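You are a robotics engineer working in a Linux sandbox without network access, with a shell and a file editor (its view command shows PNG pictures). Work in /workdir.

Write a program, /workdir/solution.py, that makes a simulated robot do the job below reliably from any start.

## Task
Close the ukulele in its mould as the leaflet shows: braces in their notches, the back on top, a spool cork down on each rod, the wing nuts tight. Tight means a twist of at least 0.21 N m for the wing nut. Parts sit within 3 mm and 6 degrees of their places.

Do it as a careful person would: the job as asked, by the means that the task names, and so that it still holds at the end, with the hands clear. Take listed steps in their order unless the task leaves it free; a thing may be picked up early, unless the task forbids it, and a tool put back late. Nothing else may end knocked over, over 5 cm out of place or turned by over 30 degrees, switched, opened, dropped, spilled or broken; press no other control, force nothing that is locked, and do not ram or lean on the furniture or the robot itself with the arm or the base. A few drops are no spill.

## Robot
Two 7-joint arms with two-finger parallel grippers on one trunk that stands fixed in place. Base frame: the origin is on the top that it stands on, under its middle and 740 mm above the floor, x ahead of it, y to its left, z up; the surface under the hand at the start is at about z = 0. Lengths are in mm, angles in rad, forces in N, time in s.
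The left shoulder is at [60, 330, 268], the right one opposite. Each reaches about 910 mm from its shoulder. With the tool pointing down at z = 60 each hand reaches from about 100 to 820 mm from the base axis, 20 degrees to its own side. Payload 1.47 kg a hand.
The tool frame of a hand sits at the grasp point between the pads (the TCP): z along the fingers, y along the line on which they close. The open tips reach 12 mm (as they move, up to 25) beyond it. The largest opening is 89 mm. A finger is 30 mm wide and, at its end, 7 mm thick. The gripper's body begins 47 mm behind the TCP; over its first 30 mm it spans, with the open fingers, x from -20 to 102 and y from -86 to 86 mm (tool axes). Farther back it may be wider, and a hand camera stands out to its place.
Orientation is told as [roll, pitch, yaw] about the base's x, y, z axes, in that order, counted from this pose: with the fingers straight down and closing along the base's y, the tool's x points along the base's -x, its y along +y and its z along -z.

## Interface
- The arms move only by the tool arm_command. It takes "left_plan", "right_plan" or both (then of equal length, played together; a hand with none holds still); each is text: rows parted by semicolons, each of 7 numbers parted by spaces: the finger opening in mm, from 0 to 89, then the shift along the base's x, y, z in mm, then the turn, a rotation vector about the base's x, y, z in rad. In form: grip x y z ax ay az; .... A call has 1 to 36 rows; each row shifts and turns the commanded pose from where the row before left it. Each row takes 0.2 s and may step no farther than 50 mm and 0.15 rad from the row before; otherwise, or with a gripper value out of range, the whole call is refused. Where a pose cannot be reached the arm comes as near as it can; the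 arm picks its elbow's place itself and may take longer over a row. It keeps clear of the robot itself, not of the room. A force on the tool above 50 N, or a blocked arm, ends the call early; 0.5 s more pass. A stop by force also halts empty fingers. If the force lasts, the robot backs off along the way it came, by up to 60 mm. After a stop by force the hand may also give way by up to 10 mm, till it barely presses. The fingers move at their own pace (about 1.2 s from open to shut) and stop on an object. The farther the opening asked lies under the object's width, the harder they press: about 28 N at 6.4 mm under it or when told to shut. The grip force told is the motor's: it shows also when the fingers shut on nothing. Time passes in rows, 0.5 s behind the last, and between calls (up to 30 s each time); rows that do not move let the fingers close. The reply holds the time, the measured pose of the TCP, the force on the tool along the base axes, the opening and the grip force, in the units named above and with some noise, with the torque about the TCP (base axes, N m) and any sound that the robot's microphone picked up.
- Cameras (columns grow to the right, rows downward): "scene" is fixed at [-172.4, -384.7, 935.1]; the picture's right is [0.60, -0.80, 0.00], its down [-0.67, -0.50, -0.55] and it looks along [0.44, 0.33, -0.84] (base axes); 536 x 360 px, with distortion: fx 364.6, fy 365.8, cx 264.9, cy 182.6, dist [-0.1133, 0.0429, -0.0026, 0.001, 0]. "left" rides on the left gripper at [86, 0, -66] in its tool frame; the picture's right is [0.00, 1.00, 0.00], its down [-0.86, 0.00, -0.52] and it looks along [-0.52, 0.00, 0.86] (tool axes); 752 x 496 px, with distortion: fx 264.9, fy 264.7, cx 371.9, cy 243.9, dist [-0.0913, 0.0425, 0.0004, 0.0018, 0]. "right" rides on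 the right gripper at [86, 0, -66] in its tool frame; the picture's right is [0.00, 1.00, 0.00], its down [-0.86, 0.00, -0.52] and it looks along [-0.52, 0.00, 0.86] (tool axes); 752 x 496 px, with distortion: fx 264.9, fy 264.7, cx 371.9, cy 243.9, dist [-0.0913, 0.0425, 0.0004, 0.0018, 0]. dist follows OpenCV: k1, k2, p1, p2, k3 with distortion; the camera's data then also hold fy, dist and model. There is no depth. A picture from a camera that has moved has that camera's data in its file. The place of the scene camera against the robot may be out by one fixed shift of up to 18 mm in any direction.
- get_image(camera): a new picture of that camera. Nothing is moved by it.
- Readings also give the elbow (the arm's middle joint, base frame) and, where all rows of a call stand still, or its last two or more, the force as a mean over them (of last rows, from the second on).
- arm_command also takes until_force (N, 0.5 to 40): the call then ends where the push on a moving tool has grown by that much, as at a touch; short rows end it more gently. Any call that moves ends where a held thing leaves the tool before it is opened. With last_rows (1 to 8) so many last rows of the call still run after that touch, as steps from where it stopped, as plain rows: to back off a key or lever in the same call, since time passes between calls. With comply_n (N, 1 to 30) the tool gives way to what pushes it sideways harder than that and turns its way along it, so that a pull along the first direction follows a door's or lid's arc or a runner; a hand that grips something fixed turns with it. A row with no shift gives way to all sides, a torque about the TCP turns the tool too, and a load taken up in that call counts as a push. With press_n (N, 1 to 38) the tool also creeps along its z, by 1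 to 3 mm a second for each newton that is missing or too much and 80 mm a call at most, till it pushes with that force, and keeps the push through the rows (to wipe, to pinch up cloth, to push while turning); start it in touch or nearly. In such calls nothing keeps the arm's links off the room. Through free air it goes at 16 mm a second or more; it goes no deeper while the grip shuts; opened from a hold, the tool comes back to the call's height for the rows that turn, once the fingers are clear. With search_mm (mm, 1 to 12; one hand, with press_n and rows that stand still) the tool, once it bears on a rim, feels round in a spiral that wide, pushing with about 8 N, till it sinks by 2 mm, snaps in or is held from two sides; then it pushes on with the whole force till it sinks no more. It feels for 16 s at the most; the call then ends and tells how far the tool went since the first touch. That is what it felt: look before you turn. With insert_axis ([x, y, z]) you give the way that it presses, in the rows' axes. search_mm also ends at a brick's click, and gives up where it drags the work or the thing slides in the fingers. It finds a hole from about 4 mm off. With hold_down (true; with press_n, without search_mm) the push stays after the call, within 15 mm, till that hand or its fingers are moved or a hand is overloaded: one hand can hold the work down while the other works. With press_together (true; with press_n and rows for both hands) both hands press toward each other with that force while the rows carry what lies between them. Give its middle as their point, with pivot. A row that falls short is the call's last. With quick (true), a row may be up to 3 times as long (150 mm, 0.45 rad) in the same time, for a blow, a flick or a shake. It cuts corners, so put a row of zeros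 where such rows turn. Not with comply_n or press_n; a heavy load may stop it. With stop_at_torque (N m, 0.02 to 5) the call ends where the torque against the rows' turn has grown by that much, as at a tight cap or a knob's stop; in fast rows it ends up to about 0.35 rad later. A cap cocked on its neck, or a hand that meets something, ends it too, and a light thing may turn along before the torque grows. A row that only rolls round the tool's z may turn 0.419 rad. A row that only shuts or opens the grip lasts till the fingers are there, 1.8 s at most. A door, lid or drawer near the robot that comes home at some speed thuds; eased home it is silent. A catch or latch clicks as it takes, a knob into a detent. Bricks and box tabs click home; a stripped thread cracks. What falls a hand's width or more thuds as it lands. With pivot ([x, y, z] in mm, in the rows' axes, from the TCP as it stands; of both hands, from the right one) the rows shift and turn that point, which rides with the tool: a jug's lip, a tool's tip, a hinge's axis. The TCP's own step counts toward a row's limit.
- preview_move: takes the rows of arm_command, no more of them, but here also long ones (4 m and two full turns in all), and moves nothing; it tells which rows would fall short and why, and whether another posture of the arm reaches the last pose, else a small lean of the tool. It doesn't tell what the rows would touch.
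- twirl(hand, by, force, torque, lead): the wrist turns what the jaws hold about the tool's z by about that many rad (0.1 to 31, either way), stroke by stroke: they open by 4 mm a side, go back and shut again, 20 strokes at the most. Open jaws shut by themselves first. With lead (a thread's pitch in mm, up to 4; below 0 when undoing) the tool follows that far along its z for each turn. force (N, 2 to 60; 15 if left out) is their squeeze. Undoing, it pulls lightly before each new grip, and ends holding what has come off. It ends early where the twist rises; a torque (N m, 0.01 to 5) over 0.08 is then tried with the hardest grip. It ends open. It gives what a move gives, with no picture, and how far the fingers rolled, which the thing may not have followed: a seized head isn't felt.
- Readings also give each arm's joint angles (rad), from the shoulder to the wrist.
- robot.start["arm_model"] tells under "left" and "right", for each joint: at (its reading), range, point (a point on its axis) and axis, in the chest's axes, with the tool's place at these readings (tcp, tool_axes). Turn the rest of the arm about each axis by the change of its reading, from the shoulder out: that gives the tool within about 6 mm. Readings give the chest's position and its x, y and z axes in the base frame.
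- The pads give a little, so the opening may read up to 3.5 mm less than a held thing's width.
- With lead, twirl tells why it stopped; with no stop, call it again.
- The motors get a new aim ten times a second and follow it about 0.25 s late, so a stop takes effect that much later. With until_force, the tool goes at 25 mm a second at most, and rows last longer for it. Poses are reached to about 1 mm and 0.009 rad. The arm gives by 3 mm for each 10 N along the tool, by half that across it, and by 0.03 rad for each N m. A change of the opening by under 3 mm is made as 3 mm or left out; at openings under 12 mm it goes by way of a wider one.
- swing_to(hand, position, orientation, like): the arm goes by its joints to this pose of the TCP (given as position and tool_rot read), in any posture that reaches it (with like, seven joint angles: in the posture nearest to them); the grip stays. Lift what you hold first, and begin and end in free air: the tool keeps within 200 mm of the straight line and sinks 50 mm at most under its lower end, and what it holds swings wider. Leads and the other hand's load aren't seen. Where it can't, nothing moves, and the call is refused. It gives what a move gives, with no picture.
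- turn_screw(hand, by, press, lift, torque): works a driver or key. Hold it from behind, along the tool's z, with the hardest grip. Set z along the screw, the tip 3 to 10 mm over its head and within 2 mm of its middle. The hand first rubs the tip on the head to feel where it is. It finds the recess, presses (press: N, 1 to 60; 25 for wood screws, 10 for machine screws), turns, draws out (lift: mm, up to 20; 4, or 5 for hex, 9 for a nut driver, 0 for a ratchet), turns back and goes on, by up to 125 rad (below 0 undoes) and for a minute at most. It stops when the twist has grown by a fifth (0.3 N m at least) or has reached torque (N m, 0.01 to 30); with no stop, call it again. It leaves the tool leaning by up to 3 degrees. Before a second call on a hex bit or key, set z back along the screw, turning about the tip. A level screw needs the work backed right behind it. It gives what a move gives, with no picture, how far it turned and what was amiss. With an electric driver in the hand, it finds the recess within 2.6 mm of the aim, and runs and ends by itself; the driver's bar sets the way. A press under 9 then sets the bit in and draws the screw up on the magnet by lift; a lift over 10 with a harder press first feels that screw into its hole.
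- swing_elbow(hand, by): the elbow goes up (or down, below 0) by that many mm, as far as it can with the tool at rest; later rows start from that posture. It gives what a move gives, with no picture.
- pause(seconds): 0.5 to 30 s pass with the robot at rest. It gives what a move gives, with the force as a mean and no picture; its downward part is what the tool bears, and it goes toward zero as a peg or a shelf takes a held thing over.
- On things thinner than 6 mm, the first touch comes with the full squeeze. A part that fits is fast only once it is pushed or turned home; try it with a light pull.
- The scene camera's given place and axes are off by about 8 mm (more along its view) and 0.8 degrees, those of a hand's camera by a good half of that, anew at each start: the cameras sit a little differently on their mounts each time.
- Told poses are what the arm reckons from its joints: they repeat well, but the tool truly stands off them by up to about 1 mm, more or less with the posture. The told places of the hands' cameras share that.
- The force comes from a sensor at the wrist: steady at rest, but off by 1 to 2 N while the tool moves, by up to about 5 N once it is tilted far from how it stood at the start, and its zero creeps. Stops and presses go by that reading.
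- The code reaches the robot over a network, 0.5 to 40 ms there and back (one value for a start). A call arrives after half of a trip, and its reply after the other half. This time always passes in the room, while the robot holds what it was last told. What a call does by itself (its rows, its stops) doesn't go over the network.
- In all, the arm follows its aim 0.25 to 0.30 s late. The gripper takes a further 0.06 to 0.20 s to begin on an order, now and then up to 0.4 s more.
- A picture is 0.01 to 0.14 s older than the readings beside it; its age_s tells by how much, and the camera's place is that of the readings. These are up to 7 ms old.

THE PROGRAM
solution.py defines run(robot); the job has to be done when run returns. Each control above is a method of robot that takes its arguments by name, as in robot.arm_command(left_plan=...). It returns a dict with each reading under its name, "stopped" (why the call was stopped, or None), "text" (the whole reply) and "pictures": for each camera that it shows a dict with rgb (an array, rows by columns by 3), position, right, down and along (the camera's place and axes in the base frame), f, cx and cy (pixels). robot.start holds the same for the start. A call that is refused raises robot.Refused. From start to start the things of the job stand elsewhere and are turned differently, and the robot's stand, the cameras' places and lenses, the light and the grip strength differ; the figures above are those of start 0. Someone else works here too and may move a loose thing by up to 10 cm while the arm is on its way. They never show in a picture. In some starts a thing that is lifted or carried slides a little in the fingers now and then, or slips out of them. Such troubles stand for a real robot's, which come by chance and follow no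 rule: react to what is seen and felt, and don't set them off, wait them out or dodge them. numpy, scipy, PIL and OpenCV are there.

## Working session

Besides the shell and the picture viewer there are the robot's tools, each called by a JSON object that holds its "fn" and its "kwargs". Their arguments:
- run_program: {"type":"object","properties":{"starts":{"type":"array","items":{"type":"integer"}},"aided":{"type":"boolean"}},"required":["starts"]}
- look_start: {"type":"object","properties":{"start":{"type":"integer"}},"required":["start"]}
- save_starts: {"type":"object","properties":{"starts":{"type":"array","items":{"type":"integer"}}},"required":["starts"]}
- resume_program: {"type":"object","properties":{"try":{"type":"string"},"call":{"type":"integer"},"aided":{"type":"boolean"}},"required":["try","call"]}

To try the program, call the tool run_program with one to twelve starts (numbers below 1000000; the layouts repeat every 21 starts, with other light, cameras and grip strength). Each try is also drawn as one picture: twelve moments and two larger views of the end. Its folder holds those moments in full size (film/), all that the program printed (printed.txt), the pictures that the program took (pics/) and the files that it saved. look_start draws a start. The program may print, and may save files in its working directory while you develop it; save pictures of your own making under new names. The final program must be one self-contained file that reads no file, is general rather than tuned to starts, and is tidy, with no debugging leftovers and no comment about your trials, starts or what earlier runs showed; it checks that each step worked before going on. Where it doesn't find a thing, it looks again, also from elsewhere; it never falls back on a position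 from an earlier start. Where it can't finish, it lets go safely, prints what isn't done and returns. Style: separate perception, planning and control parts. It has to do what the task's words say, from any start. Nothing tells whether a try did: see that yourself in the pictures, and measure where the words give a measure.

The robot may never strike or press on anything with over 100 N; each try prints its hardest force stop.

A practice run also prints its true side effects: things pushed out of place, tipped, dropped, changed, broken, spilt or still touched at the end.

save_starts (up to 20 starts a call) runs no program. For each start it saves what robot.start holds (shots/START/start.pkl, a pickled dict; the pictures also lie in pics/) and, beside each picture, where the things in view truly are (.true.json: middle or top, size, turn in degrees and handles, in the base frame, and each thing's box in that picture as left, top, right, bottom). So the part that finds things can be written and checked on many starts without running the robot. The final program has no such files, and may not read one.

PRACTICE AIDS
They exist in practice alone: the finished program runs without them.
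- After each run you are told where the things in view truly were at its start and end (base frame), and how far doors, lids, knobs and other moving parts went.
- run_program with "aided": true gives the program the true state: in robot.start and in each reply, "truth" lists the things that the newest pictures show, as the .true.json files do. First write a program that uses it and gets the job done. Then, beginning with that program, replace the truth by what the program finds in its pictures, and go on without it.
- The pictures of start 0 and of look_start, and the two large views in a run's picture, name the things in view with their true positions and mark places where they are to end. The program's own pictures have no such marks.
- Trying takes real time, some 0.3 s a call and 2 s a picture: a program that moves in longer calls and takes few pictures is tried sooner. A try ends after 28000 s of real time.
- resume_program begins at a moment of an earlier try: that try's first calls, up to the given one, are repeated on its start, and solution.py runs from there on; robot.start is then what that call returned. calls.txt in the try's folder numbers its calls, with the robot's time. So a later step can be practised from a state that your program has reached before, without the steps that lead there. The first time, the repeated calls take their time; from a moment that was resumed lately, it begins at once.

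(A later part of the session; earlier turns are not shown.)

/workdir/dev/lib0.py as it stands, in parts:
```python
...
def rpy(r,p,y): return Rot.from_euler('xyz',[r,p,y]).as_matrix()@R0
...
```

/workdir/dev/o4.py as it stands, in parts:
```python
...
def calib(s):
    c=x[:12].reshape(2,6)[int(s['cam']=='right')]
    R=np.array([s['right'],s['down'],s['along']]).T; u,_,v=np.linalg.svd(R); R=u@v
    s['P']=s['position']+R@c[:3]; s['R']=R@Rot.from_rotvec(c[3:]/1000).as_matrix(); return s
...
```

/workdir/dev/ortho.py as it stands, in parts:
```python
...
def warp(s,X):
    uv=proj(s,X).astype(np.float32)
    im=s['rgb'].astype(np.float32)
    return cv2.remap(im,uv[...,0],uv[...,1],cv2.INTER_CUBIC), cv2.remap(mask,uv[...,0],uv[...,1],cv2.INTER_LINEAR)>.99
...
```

```bash
cd /workdir; cat dev/sph.py dev/ortho.py dev/o2.py dev/o4.py dev/mont.py; cat dev/sfm.py; cat dev/e6.py; cat dump.py
```

```text
import pickle,sys,cv2; sys.path.insert(0,'dev')
from kin import *
# link index(0..6 = after joint), x,y,z rel. shoulder in zero config, r
ARM=[(-1,0,0,-230,58),(-1,0,0,-170,52),(-1,0,0,-110,52),(0,0,0,-55,52),(0,0,0,0,55),(0,0,45,0,52),
(1,0,85,0,50),(1,0,85,55,45),(1,0,60,105,45),(1,0,10,145,48),(2,0,0,200,48),(2,20,0,250,48),(2,52,0,293,50),(2,52,-40,293,48),
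(3,52,-75,293,45),(3,15,-75,340,42),(3,-20,-45,385,42),(3,-25,0,425,45),(4,-25,0,480,42),(4,-25,20,530,42),(4,-25,55,580,36),(4,-25,60,635,40),
(5,-25,0,635,42),(5,-65,0,635,42),(5,-101,0,635,44),(5,-101,0,690,40),(6,-101,0,740,38)]
out=[]
for n in (1,13,17,5,16,15):
    st=pickle.load(open(f'shots/{n}/start.pkl','rb')); c=st['pictures']['scene']
    im=cv2.resize(c['rgb'][...,::-1],None,fx=1.4,fy=1.4)
    for h in('left','right'):
        K=Kin(st['arm_model'][h],np.array([0,0,268.])); Rs,ts=K.links(st[h+'_joint angles'])
        for l,x,y,z,r in ARM:
            p=K.points[0]+[x,y,z]
            if l>=0:p=Rs[l]@p+ts[l]
            q=np.array([c['right'],c['down'],c['along']])@(p-c['position'])
            if q[2]<50: continue
            uv=cv2.projectPoints(q[None],np.zeros(3),np.zeros(3),np.array([[c['f'],0,c['cx']],[0,c['fy'],c['cy']],[0,0,1]]),c['dist'])[0].ravel()*1.4
            cv2.circle(im,tuple(uv.astype(int).tolist()),int(1.4*c['f']*r/q[2]),[(0,0,255),(0,160,0),(255,0,0)][l%3],1)
    out.append(im)
cv2.imwrite('v/a.png',np.vstack([np.hstack(out[:2]),np.hstack(out[2:4])]))
import pickle,cv2,numpy as np,sys
S,x=pickle.load(open('dev/cal0.pkl','rb'))
def proj(s,X):
    c=(X-s['P'])@s['R']; n=c[...,:2]/np.maximum(c[...,2:],1e-3); r2=(n**2).sum(-1); k1,k2,p1,p2,_=s['dist']; a,b=n[...,0],n[...,1]
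    g=1+k1*r2+k2*r2*r2
    return np.stack([s['cx']+s['f']*(a*g+2*p1*a*b+p2*(r2+2*a*a)), s['cy']+s['fy']*(b*g+p1*(r2+2*b*b)+2*p2*a*b)],-1)
mask=np.ones((496,752),np.float32); mask[445:]=0
cv2.fillPoly(mask,[np.array([[250,290],[272,290],[295,330],[250,450],[40,496],[160,400]]),np.array([[505,290],[478,290],[465,330],[500,450],[712,496],[592,400]])],0)
def warp(s,X):
    uv=proj(s,X).astype(np.float32)
    im=s['rgb'].astype(np.float32)
    return cv2.remap(im,uv[...,0],uv[...,1],cv2.INTER_CUBIC), cv2.remap(mask,uv[...,0],uv[...,1],cv2.INTER_LINEAR)>.99
def med(X,SS=None):
    L=[]
    for s in SS or S:
        im,m=warp(s,X); im[~m]=np.nan; L.append(im)
    return np.array(L)
if __name__=='__main__':
    import warnings; warnings.simplefilter('ignore')
    gx,gy=np.meshgrid(np.arange(200,450,1.),np.arange(-80,260,1.),indexing='ij')
    best=None
    zs=np.arange(0,115,1.)
    C=[]
    for z in zs:
        L=med(np.stack([gx,gy,gx*0+z],-1))
        L=np.log(np.clip(L[...,1],5,255)); 
        L=np.array([l-cv2.blur(np.nan_to_num(l,nan=4.5),(9,9)) for l in L])
        C.append(np.abs(cv2.GaussianBlur(np.nan_to_num(np.nanmean(L,0)),(0,0),.7)))
    C=np.array(C); D=C.argmax(0); W=C.max(0)
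    h=np.bincount(D[W>.2],minlength=len(zs)); print([(int(z),int(v)) for z,v in zip(zs,h) if v>25])
    v=cv2.applyColorMap((D*2.2).astype(np.uint8),cv2.COLORMAP_TURBO)*np.clip(W/.25,0,1)[...,None]
    cv2.imwrite('v/a.png',cv2.resize(v[::-1,::-1].astype(np.uint8),None,fx=3,fy=3,interpolation=0))
import sys; sys.path.insert(0,'dev')
from ortho import *
import warnings; warnings.simplefilter('ignore')
def view(c,hx,hy,z,sc,SS=None,tick=10):
    gx,gy=np.meshgrid(np.arange(hx,-hx,-1/sc),np.arange(hy,-hy,-1/sc),indexing='ij')
    L=med(np.stack([gx+c[0],gy+c[1],gx*0+z],-1),SS)
    im=np.nan_to_num(np.nanmedian(L,0)).clip(0,255).astype(np.uint8)[...,::-1].copy()
    im=cv2.convertScaleAbs(im,alpha=1.3)
    for a in range(-int(hx//tick)*tick,int(hx)+1,tick):
        for b in range(-int(hy//tick)*tick,int(hy)+1,tick):
            cv2.circle(im,(int(round((hy-b)*sc)),int(round((hx-a)*sc))),2 if a%50==0 and b%50==0 else 1,(255,255,0),-1)
    return im
if __name__=='__main__':
    cv2.imwrite('v/a.png',view((309,91.5),100,145,69,5,[s for s in S if s['tag']=='mould']))
import sys; sys.path.insert(0,'dev')
from o2 import *
from scipy.spatial.transform import Rotation as Rot
def calib(s):
    c=x[:12].reshape(2,6)[int(s['cam']=='right')]
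    R=np.array([s['right'],s['down'],s['along']]).T; u,_,v=np.linalg.svd(R); R=u@v
    s['P']=s['position']+R@c[:3]; s['R']=R@Rot.from_rotvec(c[3:]/1000).as_matrix(); return s
if __name__=='__main__':
  N=[calib(s) for s in pickle.load(open('runs/003_start0/shots.pkl','rb')) if s['tag']=='nut']
  out=[]
  for c,yaw,s,z in [((199,-119),-173,N[1],8.5),((199,-119),-173,N[3],8.5),((256,-139),50,N[0],8.5),((256,-139),50,N[3],8.5)]:
    a=np.radians(yaw); ex=np.array([np.cos(a),np.sin(a),0]); ey=np.array([np.sin(a),-np.cos(a),0]); sc=16
    vv,uu=np.meshgrid(np.arange(13,-13,-1/sc),np.arange(-22,22,1/sc),indexing='ij')
    im,m=warp(s,np.r_[c,z]+uu[...,None]*ex+vv[...,None]*ey); im=im.clip(0,255).astype(np.uint8)[...,::-1].copy()
    for u in range(-20,21,2):
        for v in range(-12,13,2): cv2.circle(im,(int((u+22)*sc),int((13-v)*sc)),2 if u%10==0 and v%10==0 else 1,(255,255,0),-1)
    out.append(im); print(s['P']-np.r_[c,z])
  cv2.imwrite('v/a.png',np.vstack([np.hstack(out[:2]),np.hstack(out[2:])]))
import sys,cv2,numpy as np
# usage: mont.py out cols scale file[:x0,y0,x1,y1][:r] ...
out,cols,sc=sys.argv[1],int(sys.argv[2]),float(sys.argv[3])
ims=[]
for a in sys.argv[4:]:
    p=a.split(':'); im=cv2.imread(p[0])
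    for q in p[1:]:
        if q=='r': im=im[::-1,::-1]
        else:
            x0,y0,x1,y1=map(int,q.split(',')); im=im[y0:y1,x0:x1]
    ims.append(cv2.resize(im,None,fx=sc,fy=sc,interpolation=cv2.INTER_CUBIC if sc>1 else cv2.INTER_AREA))
H=max(i.shape[0] for i in ims);W=max(i.shape[1] for i in ims)
rows=-(-len(ims)//cols)
M=np.zeros((rows*H,cols*W,3),np.uint8)
for k,i in enumerate(ims): M[k//cols*H:k//cols*H+i.shape[0],k%cols*W:k%cols*W+i.shape[1]]=i
cv2.imwrite(out,M)
import pickle,cv2,numpy as np,sys
sys.path.insert(0,'dev')
from lib0 import *
from scipy.optimize import least_squares
from scipy.sparse import lil_matrix
S=pickle.load(open('runs/004_start0/shots.pkl','rb'))
S=[s for s in S if s['tag'] in('mould','back')]
def K(s): return np.array([[s['f'],0,s['cx']],[0,s['fy'],s['cy']],[0,0,1]])
def Rc(s):
    R=np.array([s['right'],s['down'],s['along']]).T; u,_,v=np.linalg.svd(R); return u@v
for s in S[:3]+S[-3:]:
    h=s['cam']; p=np.array(s['last'][h+'_position']); R=rpy(*s['last'][h+'_tool_rot'])
    print(R.T@(s['position']-p), (R.T@Rc(s)).round(4).tolist(),s['age_s'])
sift=cv2.SIFT_create(4000,contrastThreshold=0.012)
F=[]
for s in S:
    g=cv2.cvtColor(s['rgb'],cv2.COLOR_RGB2GRAY)
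    m=np.full(g.shape,255,np.uint8); m[445:]=0
    cv2.fillPoly(m,[np.array([[250,290],[295,330],[250,450],[40,496],[160,400]]),np.array([[500,290],[465,330],[500,450],[712,496],[592,400]])],0)
    k,d=sift.detectAndCompute(g,m)
    uv=np.array([x.pt for x in k])-0.25
    n=cv2.undistortPointsIter(uv[:,None],K(s),s['dist'],None,None,(3,30,1e-8))[:,0]
    F.append((n,d,np.array([x.size for x in k])))
par={}
def find(a):
    while par.setdefault(a,a)!=a: a=par[a]
    return a
bf=cv2.BFMatcher()
for i in range(len(S)):
    for j in range(i):
        b=S[i]['position']-S[j]['position']
        if np.linalg.norm(b)<20: continue
        for m1,m2 in bf.knnMatch(F[i][1],F[j][1],k=2):
            if m1.distance>.7*m2.distance or F[i][2][m1.queryIdx]>8: continue
            di=Rc(S[i])@np.r_[F[i][0][m1.queryIdx],1]; dj=Rc(S[j])@np.r_[F[j][0][m1.trainIdx],1]
            t=np.linalg.lstsq(np.c_[di,-dj],-b,rcond=None)[0]
            X=S[i]['position']+t[0]*di; Y=S[j]['position']+t[1]*dj
            if t.min()>40 and np.linalg.norm(X-Y)<9 and -20<X[2]<200: par[find((i,m1.queryIdx))]=find((j,m1.trainIdx))
T={}
for a in par: T.setdefault(find(a),[]).append(a)
T=[t for t in T.values() if len(t)>=3 and len({a[0] for a in t})==len(t)]
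print(len(T),sum(map(len,T)))
oi=np.array([a[0] for t in T for a in t]); op=np.array([k for k,t in enumerate(T) for a in t]); on=np.array([F[a[0]][0][a[1]] for t in T for a in t])
P0=np.array([s['position'] for s in S]); RR=np.array([Rc(s) for s in S]); hand=np.array([s['cam']=='right' for s in S]).astype(int)
def cams(x):
    c=x[:12].reshape(2,6)[hand]; e=x[12:].reshape(-1,6)
    return P0+np.einsum('nij,nj->ni',RR,c[:,:3])+e[:,:3], Rot.from_rotvec(e[:,3:]/1000).as_matrix()@RR@Rot.from_rotvec(c[:,3:]/1000).as_matrix()
def tri(P,R,w):
    d=np.einsum('nij,nj->ni',R[oi],np.c_[on,np.ones(len(on))]); d/=np.linalg.norm(d,axis=1)[:,None]
    M=(np.eye(3)-d[:,:,None]*d[:,None])*w[:,None,None]
    A=np.zeros((len(T),3,3)); B=np.zeros((len(T),3)); np.add.at(A,op,M); np.add.at(B,op,np.einsum('nij,nj->ni',M,P[oi]))
    return np.linalg.solve(A+1e-12*np.eye(3),B[...,None])[...,0]
w=np.ones(len(oi)); wd=w.copy()
def res(x,raw=False):
    P,R=cams(x); X=tri(P,R,w*wd); c=np.einsum('nji,nj->ni',R[oi],X[op]-P[oi]); r=(c[:,:2]/c[:,2:]-on)*265
    if raw: return r,c[:,2],X
    e=x[12:].reshape(-1,6)
    return np.r_[(r*np.sqrt(w)[:,None]).ravel()/.5,(e/[.4,.4,.4,1,1,1]).ravel(),x[:12]/10]
x=np.zeros(12+6*len(S))
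for sc in (6,3,1.5,1,.7,.7):
    r,z,X=res(x,True); w=1/(1+(np.linalg.norm(r,axis=1)/sc)**2)**2; wd=(200/np.clip(z,50,900))**2
    x=least_squares(res,x,max_nfev=4).x
    r,z,X=res(x,True); print(np.median(np.linalg.norm(r,axis=1)),x[:12].round(2))
print(x[12:].reshape(-1,6).std(0), x[12:].reshape(-1,6)[hand==0].mean(0).round(2), x[12:].reshape(-1,6)[hand==1].mean(0).round(2))
P,R=cams(x)
for s,p,r in zip(S,P,R): s['P']=p; s['R']=r
pickle.dump((S,x),open('dev/cal0.pkl','wb'))
def run(robot):
    b=Bot2(robot); h='right'
    def txt(rows): return '; '.join(' '.join('%.5f'%v for v in r) for r in rows)
    def show(tag):
        r=b.last; print(tag,'t',r['time'],r[h+'_position'],r[h+'_tool_rot'][2],'F',r[h+'_contact_force'],'T',r[h+'_ft_torque'],'o',r[h+'_opening'],r[h+'_finger_force'],'q7',r[h+'_joint angles'][6],(r['stopped'] or '')[:90],r.get('sound'))
    R=rpy(0,0,D(-90)); c=[448,-150]
    b.shut(h,22,False); b.swing(h,[*c,170],rpy(0,0,D(-180)),show=True); b.swing(h,[*c,170],R,show=True); b.go(h,[*c,70]); b.go(h,[*c,33.7],step=15,show=True); b.shut(h,0); b.pic(h,'held')
    b.go(h,[*c,165],step=25)
    rod=np.array([308.4,-41.1])
    b.go(h,[*rod,165],rpy(0,0,D(-10)));b.go(h,[*rod,137],show=True); b.pic(h,'over')
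    b.go(h,[*rod,118],step=2,until_force=4,show=True); b.pic(h,'on')
    b.by(h,[0,0,-1]); show('pressed')
    for k in range(16):
        b.last=robot.arm_command(right_plan=txt([[0,0,0,-.5/8,0,0,-math.pi/8]]*8),stop_at_torque=.06); show('turn%d'%k)
        if b.last['stopped']: break
        b.last=robot.arm_command(right_plan=txt([[42,0,0,0,0,0,0]]*1+[[42,0,0,0,0,0,math.pi/8]]*8+[[42,0,0,0,0,0,0],[0,0,0,0,0,0,0]])); show('back')
        if k in(0,1,5): b.tell('nut')
    print(b.last['text'])
    b.tell('nut')
    for k in range(25):
        b.last=robot.arm_command(right_plan=txt([[0,0,0,0,0,0,-.06]])); show('tight%d'%k)
        if 'crack' in b.last['text']: print(b.last['text'][-300:]); break
    b.cmd[h]=b.pose(h); b.shut(h,42); b.by(h,[0,0,50]); b.pic(h,'done'); b.tell('nut')
    b.save()
import json,pickle,sys
import numpy as np
for s in list(range(24))+[42]:
    th={}
    for c in ('scene','left','right'):
        for x in json.load(open(f'shots/{s}/pics/000_{c}.true.json'))['things']:
            th[(x['name'],tuple(x['centre']))]=x
    st=pickle.load(open(f'shots/{s}/start.pkl','rb'))
    print('---',s, st['left_position'],st['right_position'],st['arm_model']['left']['point'][0])
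    g={}
    for x in th.values():
        if any(k in x['name'] for k in('valve','knob')) and 'block' not in x['name']: continue
        g.setdefault(x['name'],[]).append('(%d,%d,%d|%d%s)'%(*x['centre'],x['yaw'],'' if x['tilt'] in (0,) or (x['name']=='wing nut' and x['tilt']==90) else ' t%d'%x['tilt']))
    print('; '.join(k.replace('ukulele ','').replace('clamp ','')+' '+''.join(v) for k,v in g.items()))
```

View /workdir/start0/pics/000_left.png

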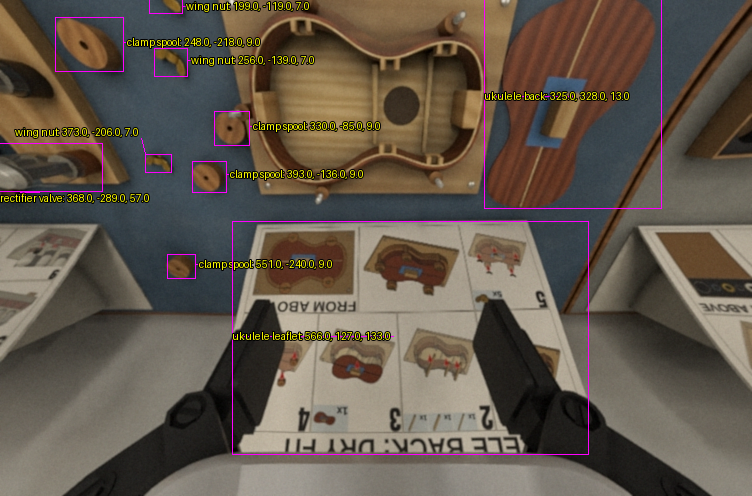

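View /workdir/start0/pics/000_scene.png

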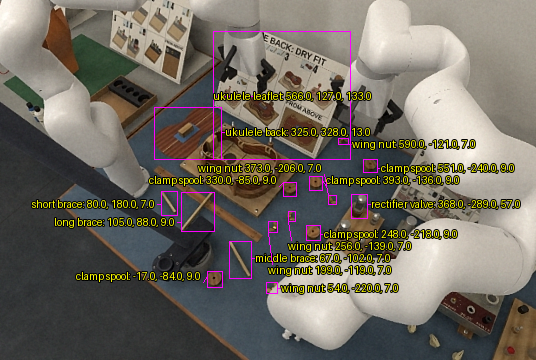

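```bash
cd /workdir; python3 dump.py | head -44; cat shots/0/pics/000_scene.true.json | head -c 1800
```

```text
--- 0 [379.0, 97.7, 297.8] [413.7, -208.1, 312.8] [60.0, 330.0, 0.0]
middle brace (67,-102,7|156); short brace (80,180,7|-18); long brace (105,88,9|94 t2); back (325,328,13|176); spool (330,-85,9|-157)(-17,-84,9|-76)(551,-240,9|87)(248,-218,9|-149)(393,-136,9|-100); wing nut (256,-139,7|50)(199,-119,7|-173)(54,-220,7|164)(590,-121,7|-38)(373,-206,7|66); leaflet (566,127,133|-89)
--- 1 [385.1, 69.7, 340.4] [343.4, -187.9, 334.9] [60.0, 330.0, 0.0]
middle brace (110,109,7|23); short brace (163,69,7|1); long brace (240,24,9|179 t13); back (405,278,13|171); spool (49,-186,9|135)(206,-261,9|-95)(541,-328,9|-19)(127,-244,9|-2)(365,-160,9|11); wing nut (298,-254,7|-57)(443,-133,7|117)(403,-229,7|-162)(285,-138,7|132)(458,-208,7|-123)
--- 2 [386.7, 64.9, 331.5] [374.8, -270.3, 324.2] [60.0, 330.0, 0.0]
middle brace (188,-74,11|-33); short brace (176,96,11|105); long brace (114,-179,7|-174); back (360,287,13|-173); spool (334,-184,9|-26)(409,-138,9|44)(427,-234,9|164)(643,-312,9|168)(504,-235,9|106); wing nut (571,-325,7|-25)(485,-38,7|118)(264,-194,7|142)(322,-127,7|-23)(354,-254,7|71)
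--- 3 [362.8, 147.8, 370.5] [425.5, -181.8, 295.9] [60.0, 330.0, 0.0]
middle brace (109,124,7|125); short brace (151,206,9|-104 t3); long brace (115,-115,9|99 t2); back (360,320,13|176); spool (529,-336,9|-87)(288,-193,9|-7)(424,-142,9|-178)(187,-260,9|-52)(605,-262,9|-107); wing nut (476,-161,7|-110)(271,-128,7|158)(347,-229,7|-103)(507,-210,7|-166)(459,-271,7|-69)
--- 4 [419.3, 196.0, 303.8] [378.8, -99.3, 346.7] [60.0, 330.0, 0.0]
middle brace (78,85,7|161); short brace (311,-119,7|-20); long brace (198,25,11|0); back (352,425,13|-179); spool (371,-67,9|26)(145,233,9|105)(584,-138,9|-149)(449,-51,9|-160)(390,-161,9|101); wing nut (195,-149,7|-42)(275,-33,7|123)(118,-237,7|-60)(447,-136,7|99)(506,-112,7|153); leaflet (617,140,133|-90)
--- 5 [376.9, 518.5, 303.2] [462.1, 24.6, 287.2] [60.0, 330.0, 0.0]
middle brace (309,162,7|85); short brace (201,652,7|-5); long brace (118,531,7|165); back (378,608,13|180); spool (515,82,9|98)(45,177,9|-151)(485,155,9|-93)(398,30,9|35)(582,-44,9|144); wing nut (433,112,7|52)(488,255,7|36); valve block (333,-65,10|-90)
--- 6 [386.1, 64.1, 282.2] [390.6, -248.6, 312.0] [60.0, 330.0, 0.0]
middle brace (260,-182,7|154); short brace (194,328,7|11); long brace (196,55,11|-38); back (375,310,13|-179); spool (83,22,9|89)(83,-206,9|-112)(408,-244,9|-60)(417,-166,9|73)(556,-313,9|-19); wing nut (548,-236,7|80)(169,-326,7|-98)(491,122,7|-154)(242,-270,7|45)(199,-198,7|-86)
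--- 7 [372.1, 119.8, 345.4] [418.0, -199.2, 307.6] [60.0, 330.0, 0.0]
middle brace (200,161,11|-48); short brace (426,213,7|-88); long brace (176,-257,7|-6); back (373,316,13|-179); spool (118,-219,9|-148)(515,-331,9|22)(402,-134,9|101)(424,-250,9|13)(267,-245,9|118); wing nut (481,-184,7|25)(102,-6,7|-109)(490,60,7|-164)(338,-185,7|-145)(567,-269,7|-61)
--- 8 [379.5, 96.6, 384.8] [429.0, -268.6, 299.8] [60.0, 330.0, 0.0]
middle brace (225,-109,9|23 t5); short brace (413,250,7|-90); long brace (81,-126,7|4); back (442,358,13|177); spool (178,-309,9|-106)(99,-9,9|-156)(348,-207,9|-178)(337,-134,9|-72)(658,-307,9|28); wing nut (273,-248,7|2)(88,83,7|125)(644,-216,7|-59)(400,-262,7|98)(484,-145,7|-10)
--- 9 [382.2, 85.5, 363.0] [422.1, -190.7, 308.0] [60.0, 330.0, 0.0]
middle brace (126,130,7|16); short brace (66,154,7|12); long brace (53,-199,7|160); back (355,332,13|179); spool (88,-58,9|133)(508,-331,9|119)(366,-246,9|1)(658,-232,9|156)(549,-217,9|-175); wing nut (221,-275,7|-109)(226,-211,7|-177)(267,-128,7|42)(132,-162,7|97)(467,-172,7|-19)
--- 10 [374.4, 271.7, 375.1] [379.1, -100.5, 309.6] [60.0, 330.0, 0.0]
middle brace (103,186,7|138); short brace (182,395,7|-26); long brace (121,53,7|-154); back (375,421,13|175); spool (54,-159,9|-42)(65,-88,9|59)(341,-115,9|157)(427,-69,9|-43)(679,-132,9|132); wing nut (276,-108,7|43)(271,-62,7|1)(167,-147,7|46)(420,-146,7|167)(339,-33,7|130)
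--- 11 [371.3, 124.2, 319.2] [371.9, -122.8, 332.6] [60.0, 330.0, 0.0]
middle brace (175,153,11|88); short brace (92,164,7|-6); long brace (170,11,11|0); back (365,287,13|170); spool (103,-226,9|-43)(229,-220,9|8)(92,-39,9|-10)(546,-224,9|9)(294,-166,9|67); wing nut (570,-297,7|130)(442,-212,7|59)(399,-210,7|-89)(189,-161,7|-171)(354,-172,7|161); leaflet (618,30,133|-91)
--- 12 [67.8, 730.6, 302.2] [316.3, 53.0, 383.6] [60.0, 330.0, 0.0]
middle brace (105,534,7|-179); short brace (263,508,7|-96); long brace (139,190,7|17); back (364,621,13|-179); spool (368,135,9|-25)(428,45,9|112)(292,122,9|58)(603,25,9|121)(362,53,9|-150); wing nut (224,38,7|87)(70,110,7|-37)(233,356,7|77)(476,134,7|-58); fretboard oil bottle (94,795,44|-105); wax pot (94,867,27|-95); nut grease bottle (94,935,36|-85)
--- 13 [376.8, 106.6, 313.3] [390.7, -248.1, 331.9] [60.0, 330.0, 0.0]
middle brace (98,210,7|90); short brace (104,113,7|155); long brace (184,-19,10|-159 t8); back (362,304,13|-179); spool (451,-159,9|-168)(115,-79,9|-113)(174,-250,9|-114)(265,-218,9|-137)(349,-198,9|137); wing nut (427,-222,7|-134)(569,-216,7|2)(517,-234,7|29)(404,-274,7|-90)
--- 14 [68.4, 730.5, 294.1] [462.3, 23.6, 317.0] [60.0, 330.0, 0.0]
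middle brace (85,635,7|133); short brace (231,684,4|-153 t90); long brace (170,538,10|75 t3); back (378,758,13|180); spool (103,443,9|-121)(64,220,9|106)(450,208,9|-112)(316,241,9|-156)(590,199,9|-158); wing nut (288,318,7|45)(245,224,7|-30)(409,286,7|21)(484,490,7|-101)(138,384,7|125)
--- 15 [389.0, 45.8, 305.9] [439.9, -419.5, 354.3] [60.0, 330.0, 0.0]
middle brace (88,-140,7|-172); short brace (51,200,7|63); back (328,258,13|-180); spool (177,-303,9|-16)(338,-234,9|119)(5,-219,9|120)(272,-252,9|-14)(456,-276,9|-25); wing nut (94,-50,7|175)(218,-181,7|52)(523,-345,7|144)(621,-253,7|156)(244,-314,7|85); leaflet (567,-10,133|-90)
--- 16 [393.6, 243.8, 368.1] [461.4, -35.4, 340.5] [60.0, 330.0, 0.0]
middle brace (278,-49,7|99); short brace (176,326,9|-145 t6); long brace (124,60,7|-173); back (363,393,13|-178); spool (18,-146,9|-163)(404,-77,9|-13)(393,-149,9|-158)(487,-151,9|-172)(526,-224,9|142); wing nut (111,181,7|142)(102,-50,7|-10)(496,52,7|82)(208,-96,7|133)(627,-151,7|-17); leaflet (617,140,133|-90)
--- 17 [67.9, 730.4, 333.7] [388.7, 50.0, 361.4] [60.0, 330.0, 0.0]
middle brace (159,585,7|-5); short brace (142,759,7|-170); long brace (32,432,7|-68); back (370,783,13|174); spool (99,531,9|-55)(320,280,9|-29)(667,270,9|-19)(480,252,9|69)(575,224,9|-149); wing nut (266,348,7|48)(215,238,7|-135)(504,152,7|66)(412,313,7|-107)
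--- 18 [355.1, 165.5, 335.9] [369.4, -130.5, 347.5] [60.0, 330.0, 0.0]
middle brace (132,164,7|31); short brace (173,-84,10|-89 t4); long brace (237,60,7|-4); back (369,335,13|172); spool (213,-217,9|-48)(78,-90,9|-27)(352,-188,9|48)(109,-193,9|-40)(517,-241,9|-71); wing nut (480,-83,7|102)(106,83,7|26)(565,-310,7|-126)(267,-151,7|-76)(485,-157,7|-140)
--- 19 [391.1, 247.1, 310.4] [386.5, -64.9, 358.8] [60.0, 330.0, 0.0]
middle brace (170,110,4|-3 t90); short brace (467,397,7|-11); long brace (114,122,7|169); back (324,426,13|84); spool (327,-52,9|-162)(103,-181,9|84)(398,-68,9|112)(97,-55,9|133)(595,-117,9|89); wing nut (154,-108,7|-99)(437,-143,7|118)(469,-82,7|113)(347,-114,7|77)(529,-145,7|-142); leaflet (615,147,133|-90)
--- 20 [378.3, 99.5, 351.2] [415.3, -272.3, 342.4] [60.0, 330.0, 0.0]
middle brace (213,-94,10|39 t6); short brace (129,245,7|26); long brace (105,30,7|32); back (362,292,13|-172); spool (234,-220,9|177)(593,-270,9|12)(459,-161,9|41)(541,-351,9|-30)(528,-224,9|171); wing nut (120,-112,7|98)(368,-248,7|-70)(38,-99,7|-32)(484,1,7|79)
--- 21 [364.7, 142.5, 325.5] [413.9, -207.4, 296.5] [60.0, 330.0, 0.0]
middle brace (67,-102,7|156); short brace (80,180,7|-18); long brace (105,88,9|94 t2); back (325,328,13|176); spool (330,-85,9|-157)(-17,-84,9|-76)(551,-240,9|87)(248,-218,9|-149)(393,-136,9|-100); wing nut (256,-139,7|50)(199,-119,7|-173)(54,-220,7|164)(590,-121,7|-38)(373,-206,7|66)
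{"time_s": 0.0, "things": [{"name": "middle brace", "centre": [67.0, -102.0, 7.0], "size": [7.0, 113.0, 13.0], "yaw": 156.0, "tilt": 0, "foot_top_z": [0.0, 13.0], "box": [229, 241, 251, 278]}, {"name": "short brace", "centre": [80.0, 180.0, 7.0], "size": [7.0, 87.0, 13.0], "yaw": -18.0, "tilt": 0, "foot_top_z": [0.0, 13.0], "box": [161, 191, 177, 215]}, {"name": "long brace", "centre": [105.0, 88.0, 9.0], "size": [7.0, 149.0, 13.0], "yaw": 94.0, "tilt": 2, "foot_top_z": [0.0, 19.0], "box": [181, 192, 214, 231]}, {"name": "ukulele back", "centre": [325.0, 328.0, 13.0], "size": [242.0, 162.0, 27.0], "yaw": 176.0, "tilt": 0, "foot_top_z": [0.0, 27.0], "box": [154, 107, 221, 159]}, {"name": "clamp spool", "centre": [330.0, -85.0, 9.0], "size": [36.0, 38.0, 18.0], "yaw": -157.0, "tilt": 0, "foot_top_z": [0.0, 18.0], "box": [283, 182, 296, 196]}, {"name": "clamp spool", "centre": [-17.0, -84.0, 9.0], "size": [36.0, 38.0, 18.0], "yaw": -76.0, "tilt": 0, "foot_top_z": [0.0, 18.0], "box": [207, 271, 222, 287]}, {"name": "clamp spool", "centre": [551.0, -240.0, 9.0], "size": [36.0, 38.0, 18.0], "yaw": 87.0, "tilt": 0, "foot_top_z": [0.0, 18.0], "box": [363, 159, 377, 172]}, {"name": "clamp spool", "centre": [248.0, -218.0, 9.0], "size": [36.0, 38.0, 18.0], "yaw": -149.0, "tilt": 0, "foot_top_z": [0.0, 18.0], "box": [306, 225, 320, 240]}, {"name": "clamp spool", "centre": [393.0, -136.0, 9.0], "size": [36.0, 38.0, 18.0], "yaw": -100.0, "tilt": 0, "foot_top_z": [0.0, 18.0], "box": [309, 176, 322, 190]}, {"name": "wing nut", "centre": [256.0, -139.0, 7.0], "size": [33.0, 14.0, 17.0], "yaw": 50.0, "tilt": 90, "foot_top_z": [0.0, 14.0], "box": [288, 211, 295, 221]}, {"name": "wing nut", "centre": [199.0, -119.0, 7.0], "size": [33.0, 14.0, 17.0], "yaw": -173.0, "tilt": 90, "foot_top_z"Exception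 ignored on flushing sys.stdout:
BrokenPipeError: [Errno 32] Broken pipe
```

```bash
cd /workdir; df -h . | tail -1; du -sh runs/*; ls runs/004_start0 runs/004_start0/pics | head -30; cat dev/sph2.py; python3 -c "
import pickle
S=pickle.load(open('runs/004_start0/shots.pkl','rb'))
for i,s in enumerate(S):
    if s['tag'] in('other','fing'): print(i,s['tag'],s['cam'],{k:v for k,v in s['last'].items() if 'position' in k or 'rot' in k or 'opening' in k})
"; tail -5 runs/004_start0/calls.txt
```

```text
/dev/vda        252G  1.8G   80G   3% /
30M	runs/003_start0
77M	runs/004_start0
58M	runs/005_start0
24M	runs/006_start0
27M	runs/007_start0
13M	runs/008_start0
runs/004_start0:
calls.txt
film
film.png
pics
printed.txt
shots.pkl
solution.py

runs/004_start0/pics:
000_left.json
000_left.png
000_right.json
000_right.png
000_scene.json
000_scene.png
005_left.json
005_left.png
007_left.json
007_left.png
009_left.json
009_left.png
012_left.json
012_left.png
014_left.json
014_left.png
016_left.json
016_left.png
019_left.json
019_left.png
import pickle,sys,cv2; sys.path.insert(0,'dev')
from kin import *
gx,gy,gz=np.meshgrid(np.arange(-170,171,8.),np.arange(-170,171,8.),np.arange(-268,800,8.),indexing='ij')
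G=np.stack([gx,gy,gz],-1)
rng={-1:(-268,-110),0:(-110,20),1:(20,190),2:(190,300),3:(300,470),4:(470,640),5:(640,800)}
def link_of(z):
    L=np.zeros(z.shape,int)
    for l,(a,b) in rng.items(): L[(z>=a)&(z<b)]=l
    return L
out=[]
for h in('left','right'):
    bad={l:np.zeros(gx.shape) for l in range(-1,6)}; tot={l:np.zeros(gx.shape) for l in range(-1,6)}
    zr={-1:(-268,-110),0:(-110,70),1:(-70,200),2:(190,360),3:(230,480),4:(470,700),5:(580,740)}
    for n in list(range(24))+[42]:
        st=pickle.load(open(f'shots/{n}/start.pkl','rb')); c=st['pictures']['scene']
        im=cv2.GaussianBlur(c['rgb'].astype(np.float32),(0,0),1); lum=im.min(2); no=(lum<.52*np.percentile(lum,93))
        K=Kin(st['arm_model'][h],np.array([0,0,268.])); Rs,ts=K.links(st[h+'_joint angles'])
        for l in bad:
            m=(gz>=zr[l][0])&(gz<zr[l][1]); p=G[m]+K.points[0]
            if l>=0:p=p@Rs[l].T+ts[l]
            q=(p-c['position'])@np.array([c['right'],c['down'],c['along']]).T
            nn=q[:,:2]/q[:,2:]; r2=(nn**2).sum(1); uv=nn*(1+c['dist'][0]*r2+c['dist'][1]*r2**2)[:,None]*c['f']+[c['cx'],c['cy']]
            ok=(q[:,2]>50)&(uv>=0).all(1)&(uv<[535,359]).all(1); u=np.clip(uv,0,[535,359]).round().astype(int)
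            tot[l][m]+=ok; bad[l][m]+=ok&no[u[:,1],u[:,0]]
    row=[]
    for l in bad:
        V=np.where(tot[l]>3,np.clip(1-bad[l]/np.maximum(tot[l],1)*3.5,0,1),0)
        m=(gz[0,0]>=zr[l][0])&(gz[0,0]<zr[l][1]); V=V[:,:,m]; col=[]
        for ax in (1,0):
            a=np.zeros((36,43)); b=V.max(ax).T[::-1]; a[-b.shape[0]:]=b
            a=cv2.cvtColor(cv2.resize((a*255).astype(np.uint8),None,fx=5,fy=5,interpolation=0),cv2.COLOR_GRAY2BGR)
            z0=gz[0,0][m][0]
            for z in range(-250,800,50):
                for x in range(-150,151,50): cv2.circle(a,(int((x+174)/8*5),int(180-(z-z0+4)/8*5)),2 if x==0 else 1,(0,0,255),-1)
            cv2.putText(a,f'{h[0]}{l} {"xy"[1-ax]} z0={int(z0)}',(2,12),0,.45,(0,255,0)); col.append(a)
        row.append(np.vstack(col))
    out.append(np.hstack(row))
cv2.imwrite('v/a.png',np.vstack(out))
33 other left {'left_position': [329.8, 146.4, 303.2], 'left_tool_rot': [-0.061, -0.647, -1.398], 'left_opening': 88.8, 'right_position': [330.0, -118.7, 200.1], 'right_tool_rot': [-0.003, 0.002, -0.003], 'right_opening': 88.8, 'chest position': [0.0, 0.1, 268.0]}
34 other left {'left_position': [329.8, 146.4, 303.2], 'left_tool_rot': [-0.061, -0.647, -1.398], 'left_opening': 88.8, 'right_position': [330.3, -118.6, 200.1], 'right_tool_rot': [0.002, 0.0, 1.571], 'right_opening': 88.8, 'chest position': [0.0, 0.1, 268.0]}
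35 other left {'left_position': [329.8, 146.4, 303.2], 'left_tool_rot': [-0.061, -0.647, -1.398], 'left_opening': 88.8, 'right_position': [330.4, -118.6, 200.0], 'right_tool_rot': [0.002, 0.0, 1.571], 'right_opening': 33.1, 'chest position': [0.0, 0.1, 268.0]}
36 other left {'left_position': [329.8, 146.4, 303.2], 'left_tool_rot': [-0.061, -0.647, -1.398], 'left_opening': 88.8, 'right_position': [330.4, -118.6, 200.0], 'right_tool_rot': [0.002, 0.0, 1.571], 'right_opening': 6.8, 'chest position': [0.0, 0.1, 268.0]}
37 other left {'left_position': [329.8, 146.4, 303.2], 'left_tool_rot': [-0.061, -0.647, -1.398], 'left_opening': 88.8, 'right_position': [330.2, -118.8, 200.3], 'right_tool_rot': [-0.002, 0.005, 0.002], 'right_opening': 6.8, 'chest position': [0.0, 0.1, 268.0]}
38 fing right {'left_position': [330.2, 300.0, 299.5], 'left_tool_rot': [0.002, -0.003, 0.0], 'left_opening': 88.8, 'right_position': [379.8, -18.9, 250.4], 'right_tool_rot': [0.0, -0.499, -0.002], 'right_opening': 88.8, 'chest position': [0.0, 0.1, 268.0]}
39 fing right {'left_position': [330.2, 300.0, 299.5], 'left_tool_rot': [0.002, -0.003, 0.0], 'left_opening': 88.8, 'right_position': [379.8, -18.9, 250.4], 'right_tool_rot': [0.0, -0.499, -0.002], 'right_opening': 70.0, 'chest position': [0.0, 0.1, 268.0]}
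40 fing right {'left_position': [330.2, 300.0, 299.5], 'left_tool_rot': [0.002, -0.003, 0.0], 'left_opening': 88.8, 'right_position': [379.8, -18.9, 250.4], 'right_tool_rot': [0.0, -0.499, -0.002], 'right_opening': 49.9, 'chest position': [0.0, 0.1, 268.0]}
41 fing right {'left_position': [330.2, 300.0, 299.5], 'left_tool_rot': [0.002, -0.003, 0.0], 'left_opening': 88.8, 'right_position': [379.8, -18.9, 250.4], 'right_tool_rot': [0.0, -0.499, -0.002], 'right_opening': 32.9, 'chest position': [0.0, 0.1, 268.0]}
42 fing right {'left_position': [330.2, 300.0, 299.5], 'left_tool_rot': [0.002, -0.003, 0.0], 'left_opening': 88.8, 'right_position': [379.8, -18.9, 250.4], 'right_tool_rot': [0.0, -0.499, -0.002], 'right_opening': 13.9, 'chest position': [0.0, 0.1, 268.0]}
43 fing right {'left_position': [330.2, 300.0, 299.5], 'left_tool_rot': [0.002, -0.003, 0.0], 'left_opening': 88.8, 'right_position': [379.8, -18.9, 250.4], 'right_tool_rot': [0.0, -0.499, -0.002], 'right_opening': 0.0, 'chest position': [0.0, 0.1, 268.0]}
120 110.7 s get_image
121 111.9 s arm_command
122 112.7 s arm_command
123 113.4 s arm_command
124 113.5 s get_image
```

```bash
cd /workdir; cat > dev/g1.py <<'E'
import sys; sys.path.insert(0,'dev')
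from o4 import *
from lib0 import rpy
A=pickle.load(open('runs/004_start0/shots.pkl','rb'))
out=[]
for i,ax in((34,1),(35,1),(36,1),(37,0)):
    s=calib(A[i]); p=np.array(s['last']['right_position']); R=rpy(*s['last']['right_tool_rot']); sc=2
    zz,uu=np.meshgrid(np.arange(-290,40,1/sc),np.arange(-95,95,1/sc) if ax else np.arange(-100,130,1/sc),indexing='ij')
    im,m=warp(s,p+uu[...,None]*R[:,ax]+zz[...,None]*R[:,2]); im=(255*(im.clip(0,255)/255)**.55).astype(np.uint8)[...,::-1].copy()
    for u in range(-100,130,10):
        for z in range(-290,40,10): cv2.circle(im,(int((u-uu.min())*sc),int((z+290)*sc)),2 if u%50==0 and z%50==0 else 0,(0,0,255),-1)
    out.append(im); print(R.T@(s['P']-p))
cv2.imwrite('v/a.png',np.hstack(out))
E
python3 dev/g1.py
```

```text
[-379.48061429   17.83819953 -103.41071679]
[-379.48084687   17.93803642 -103.51042486]
[-379.48069421   17.93832602 -103.51036321]
[  17.36497196  379.50454471 -103.91992884]
```

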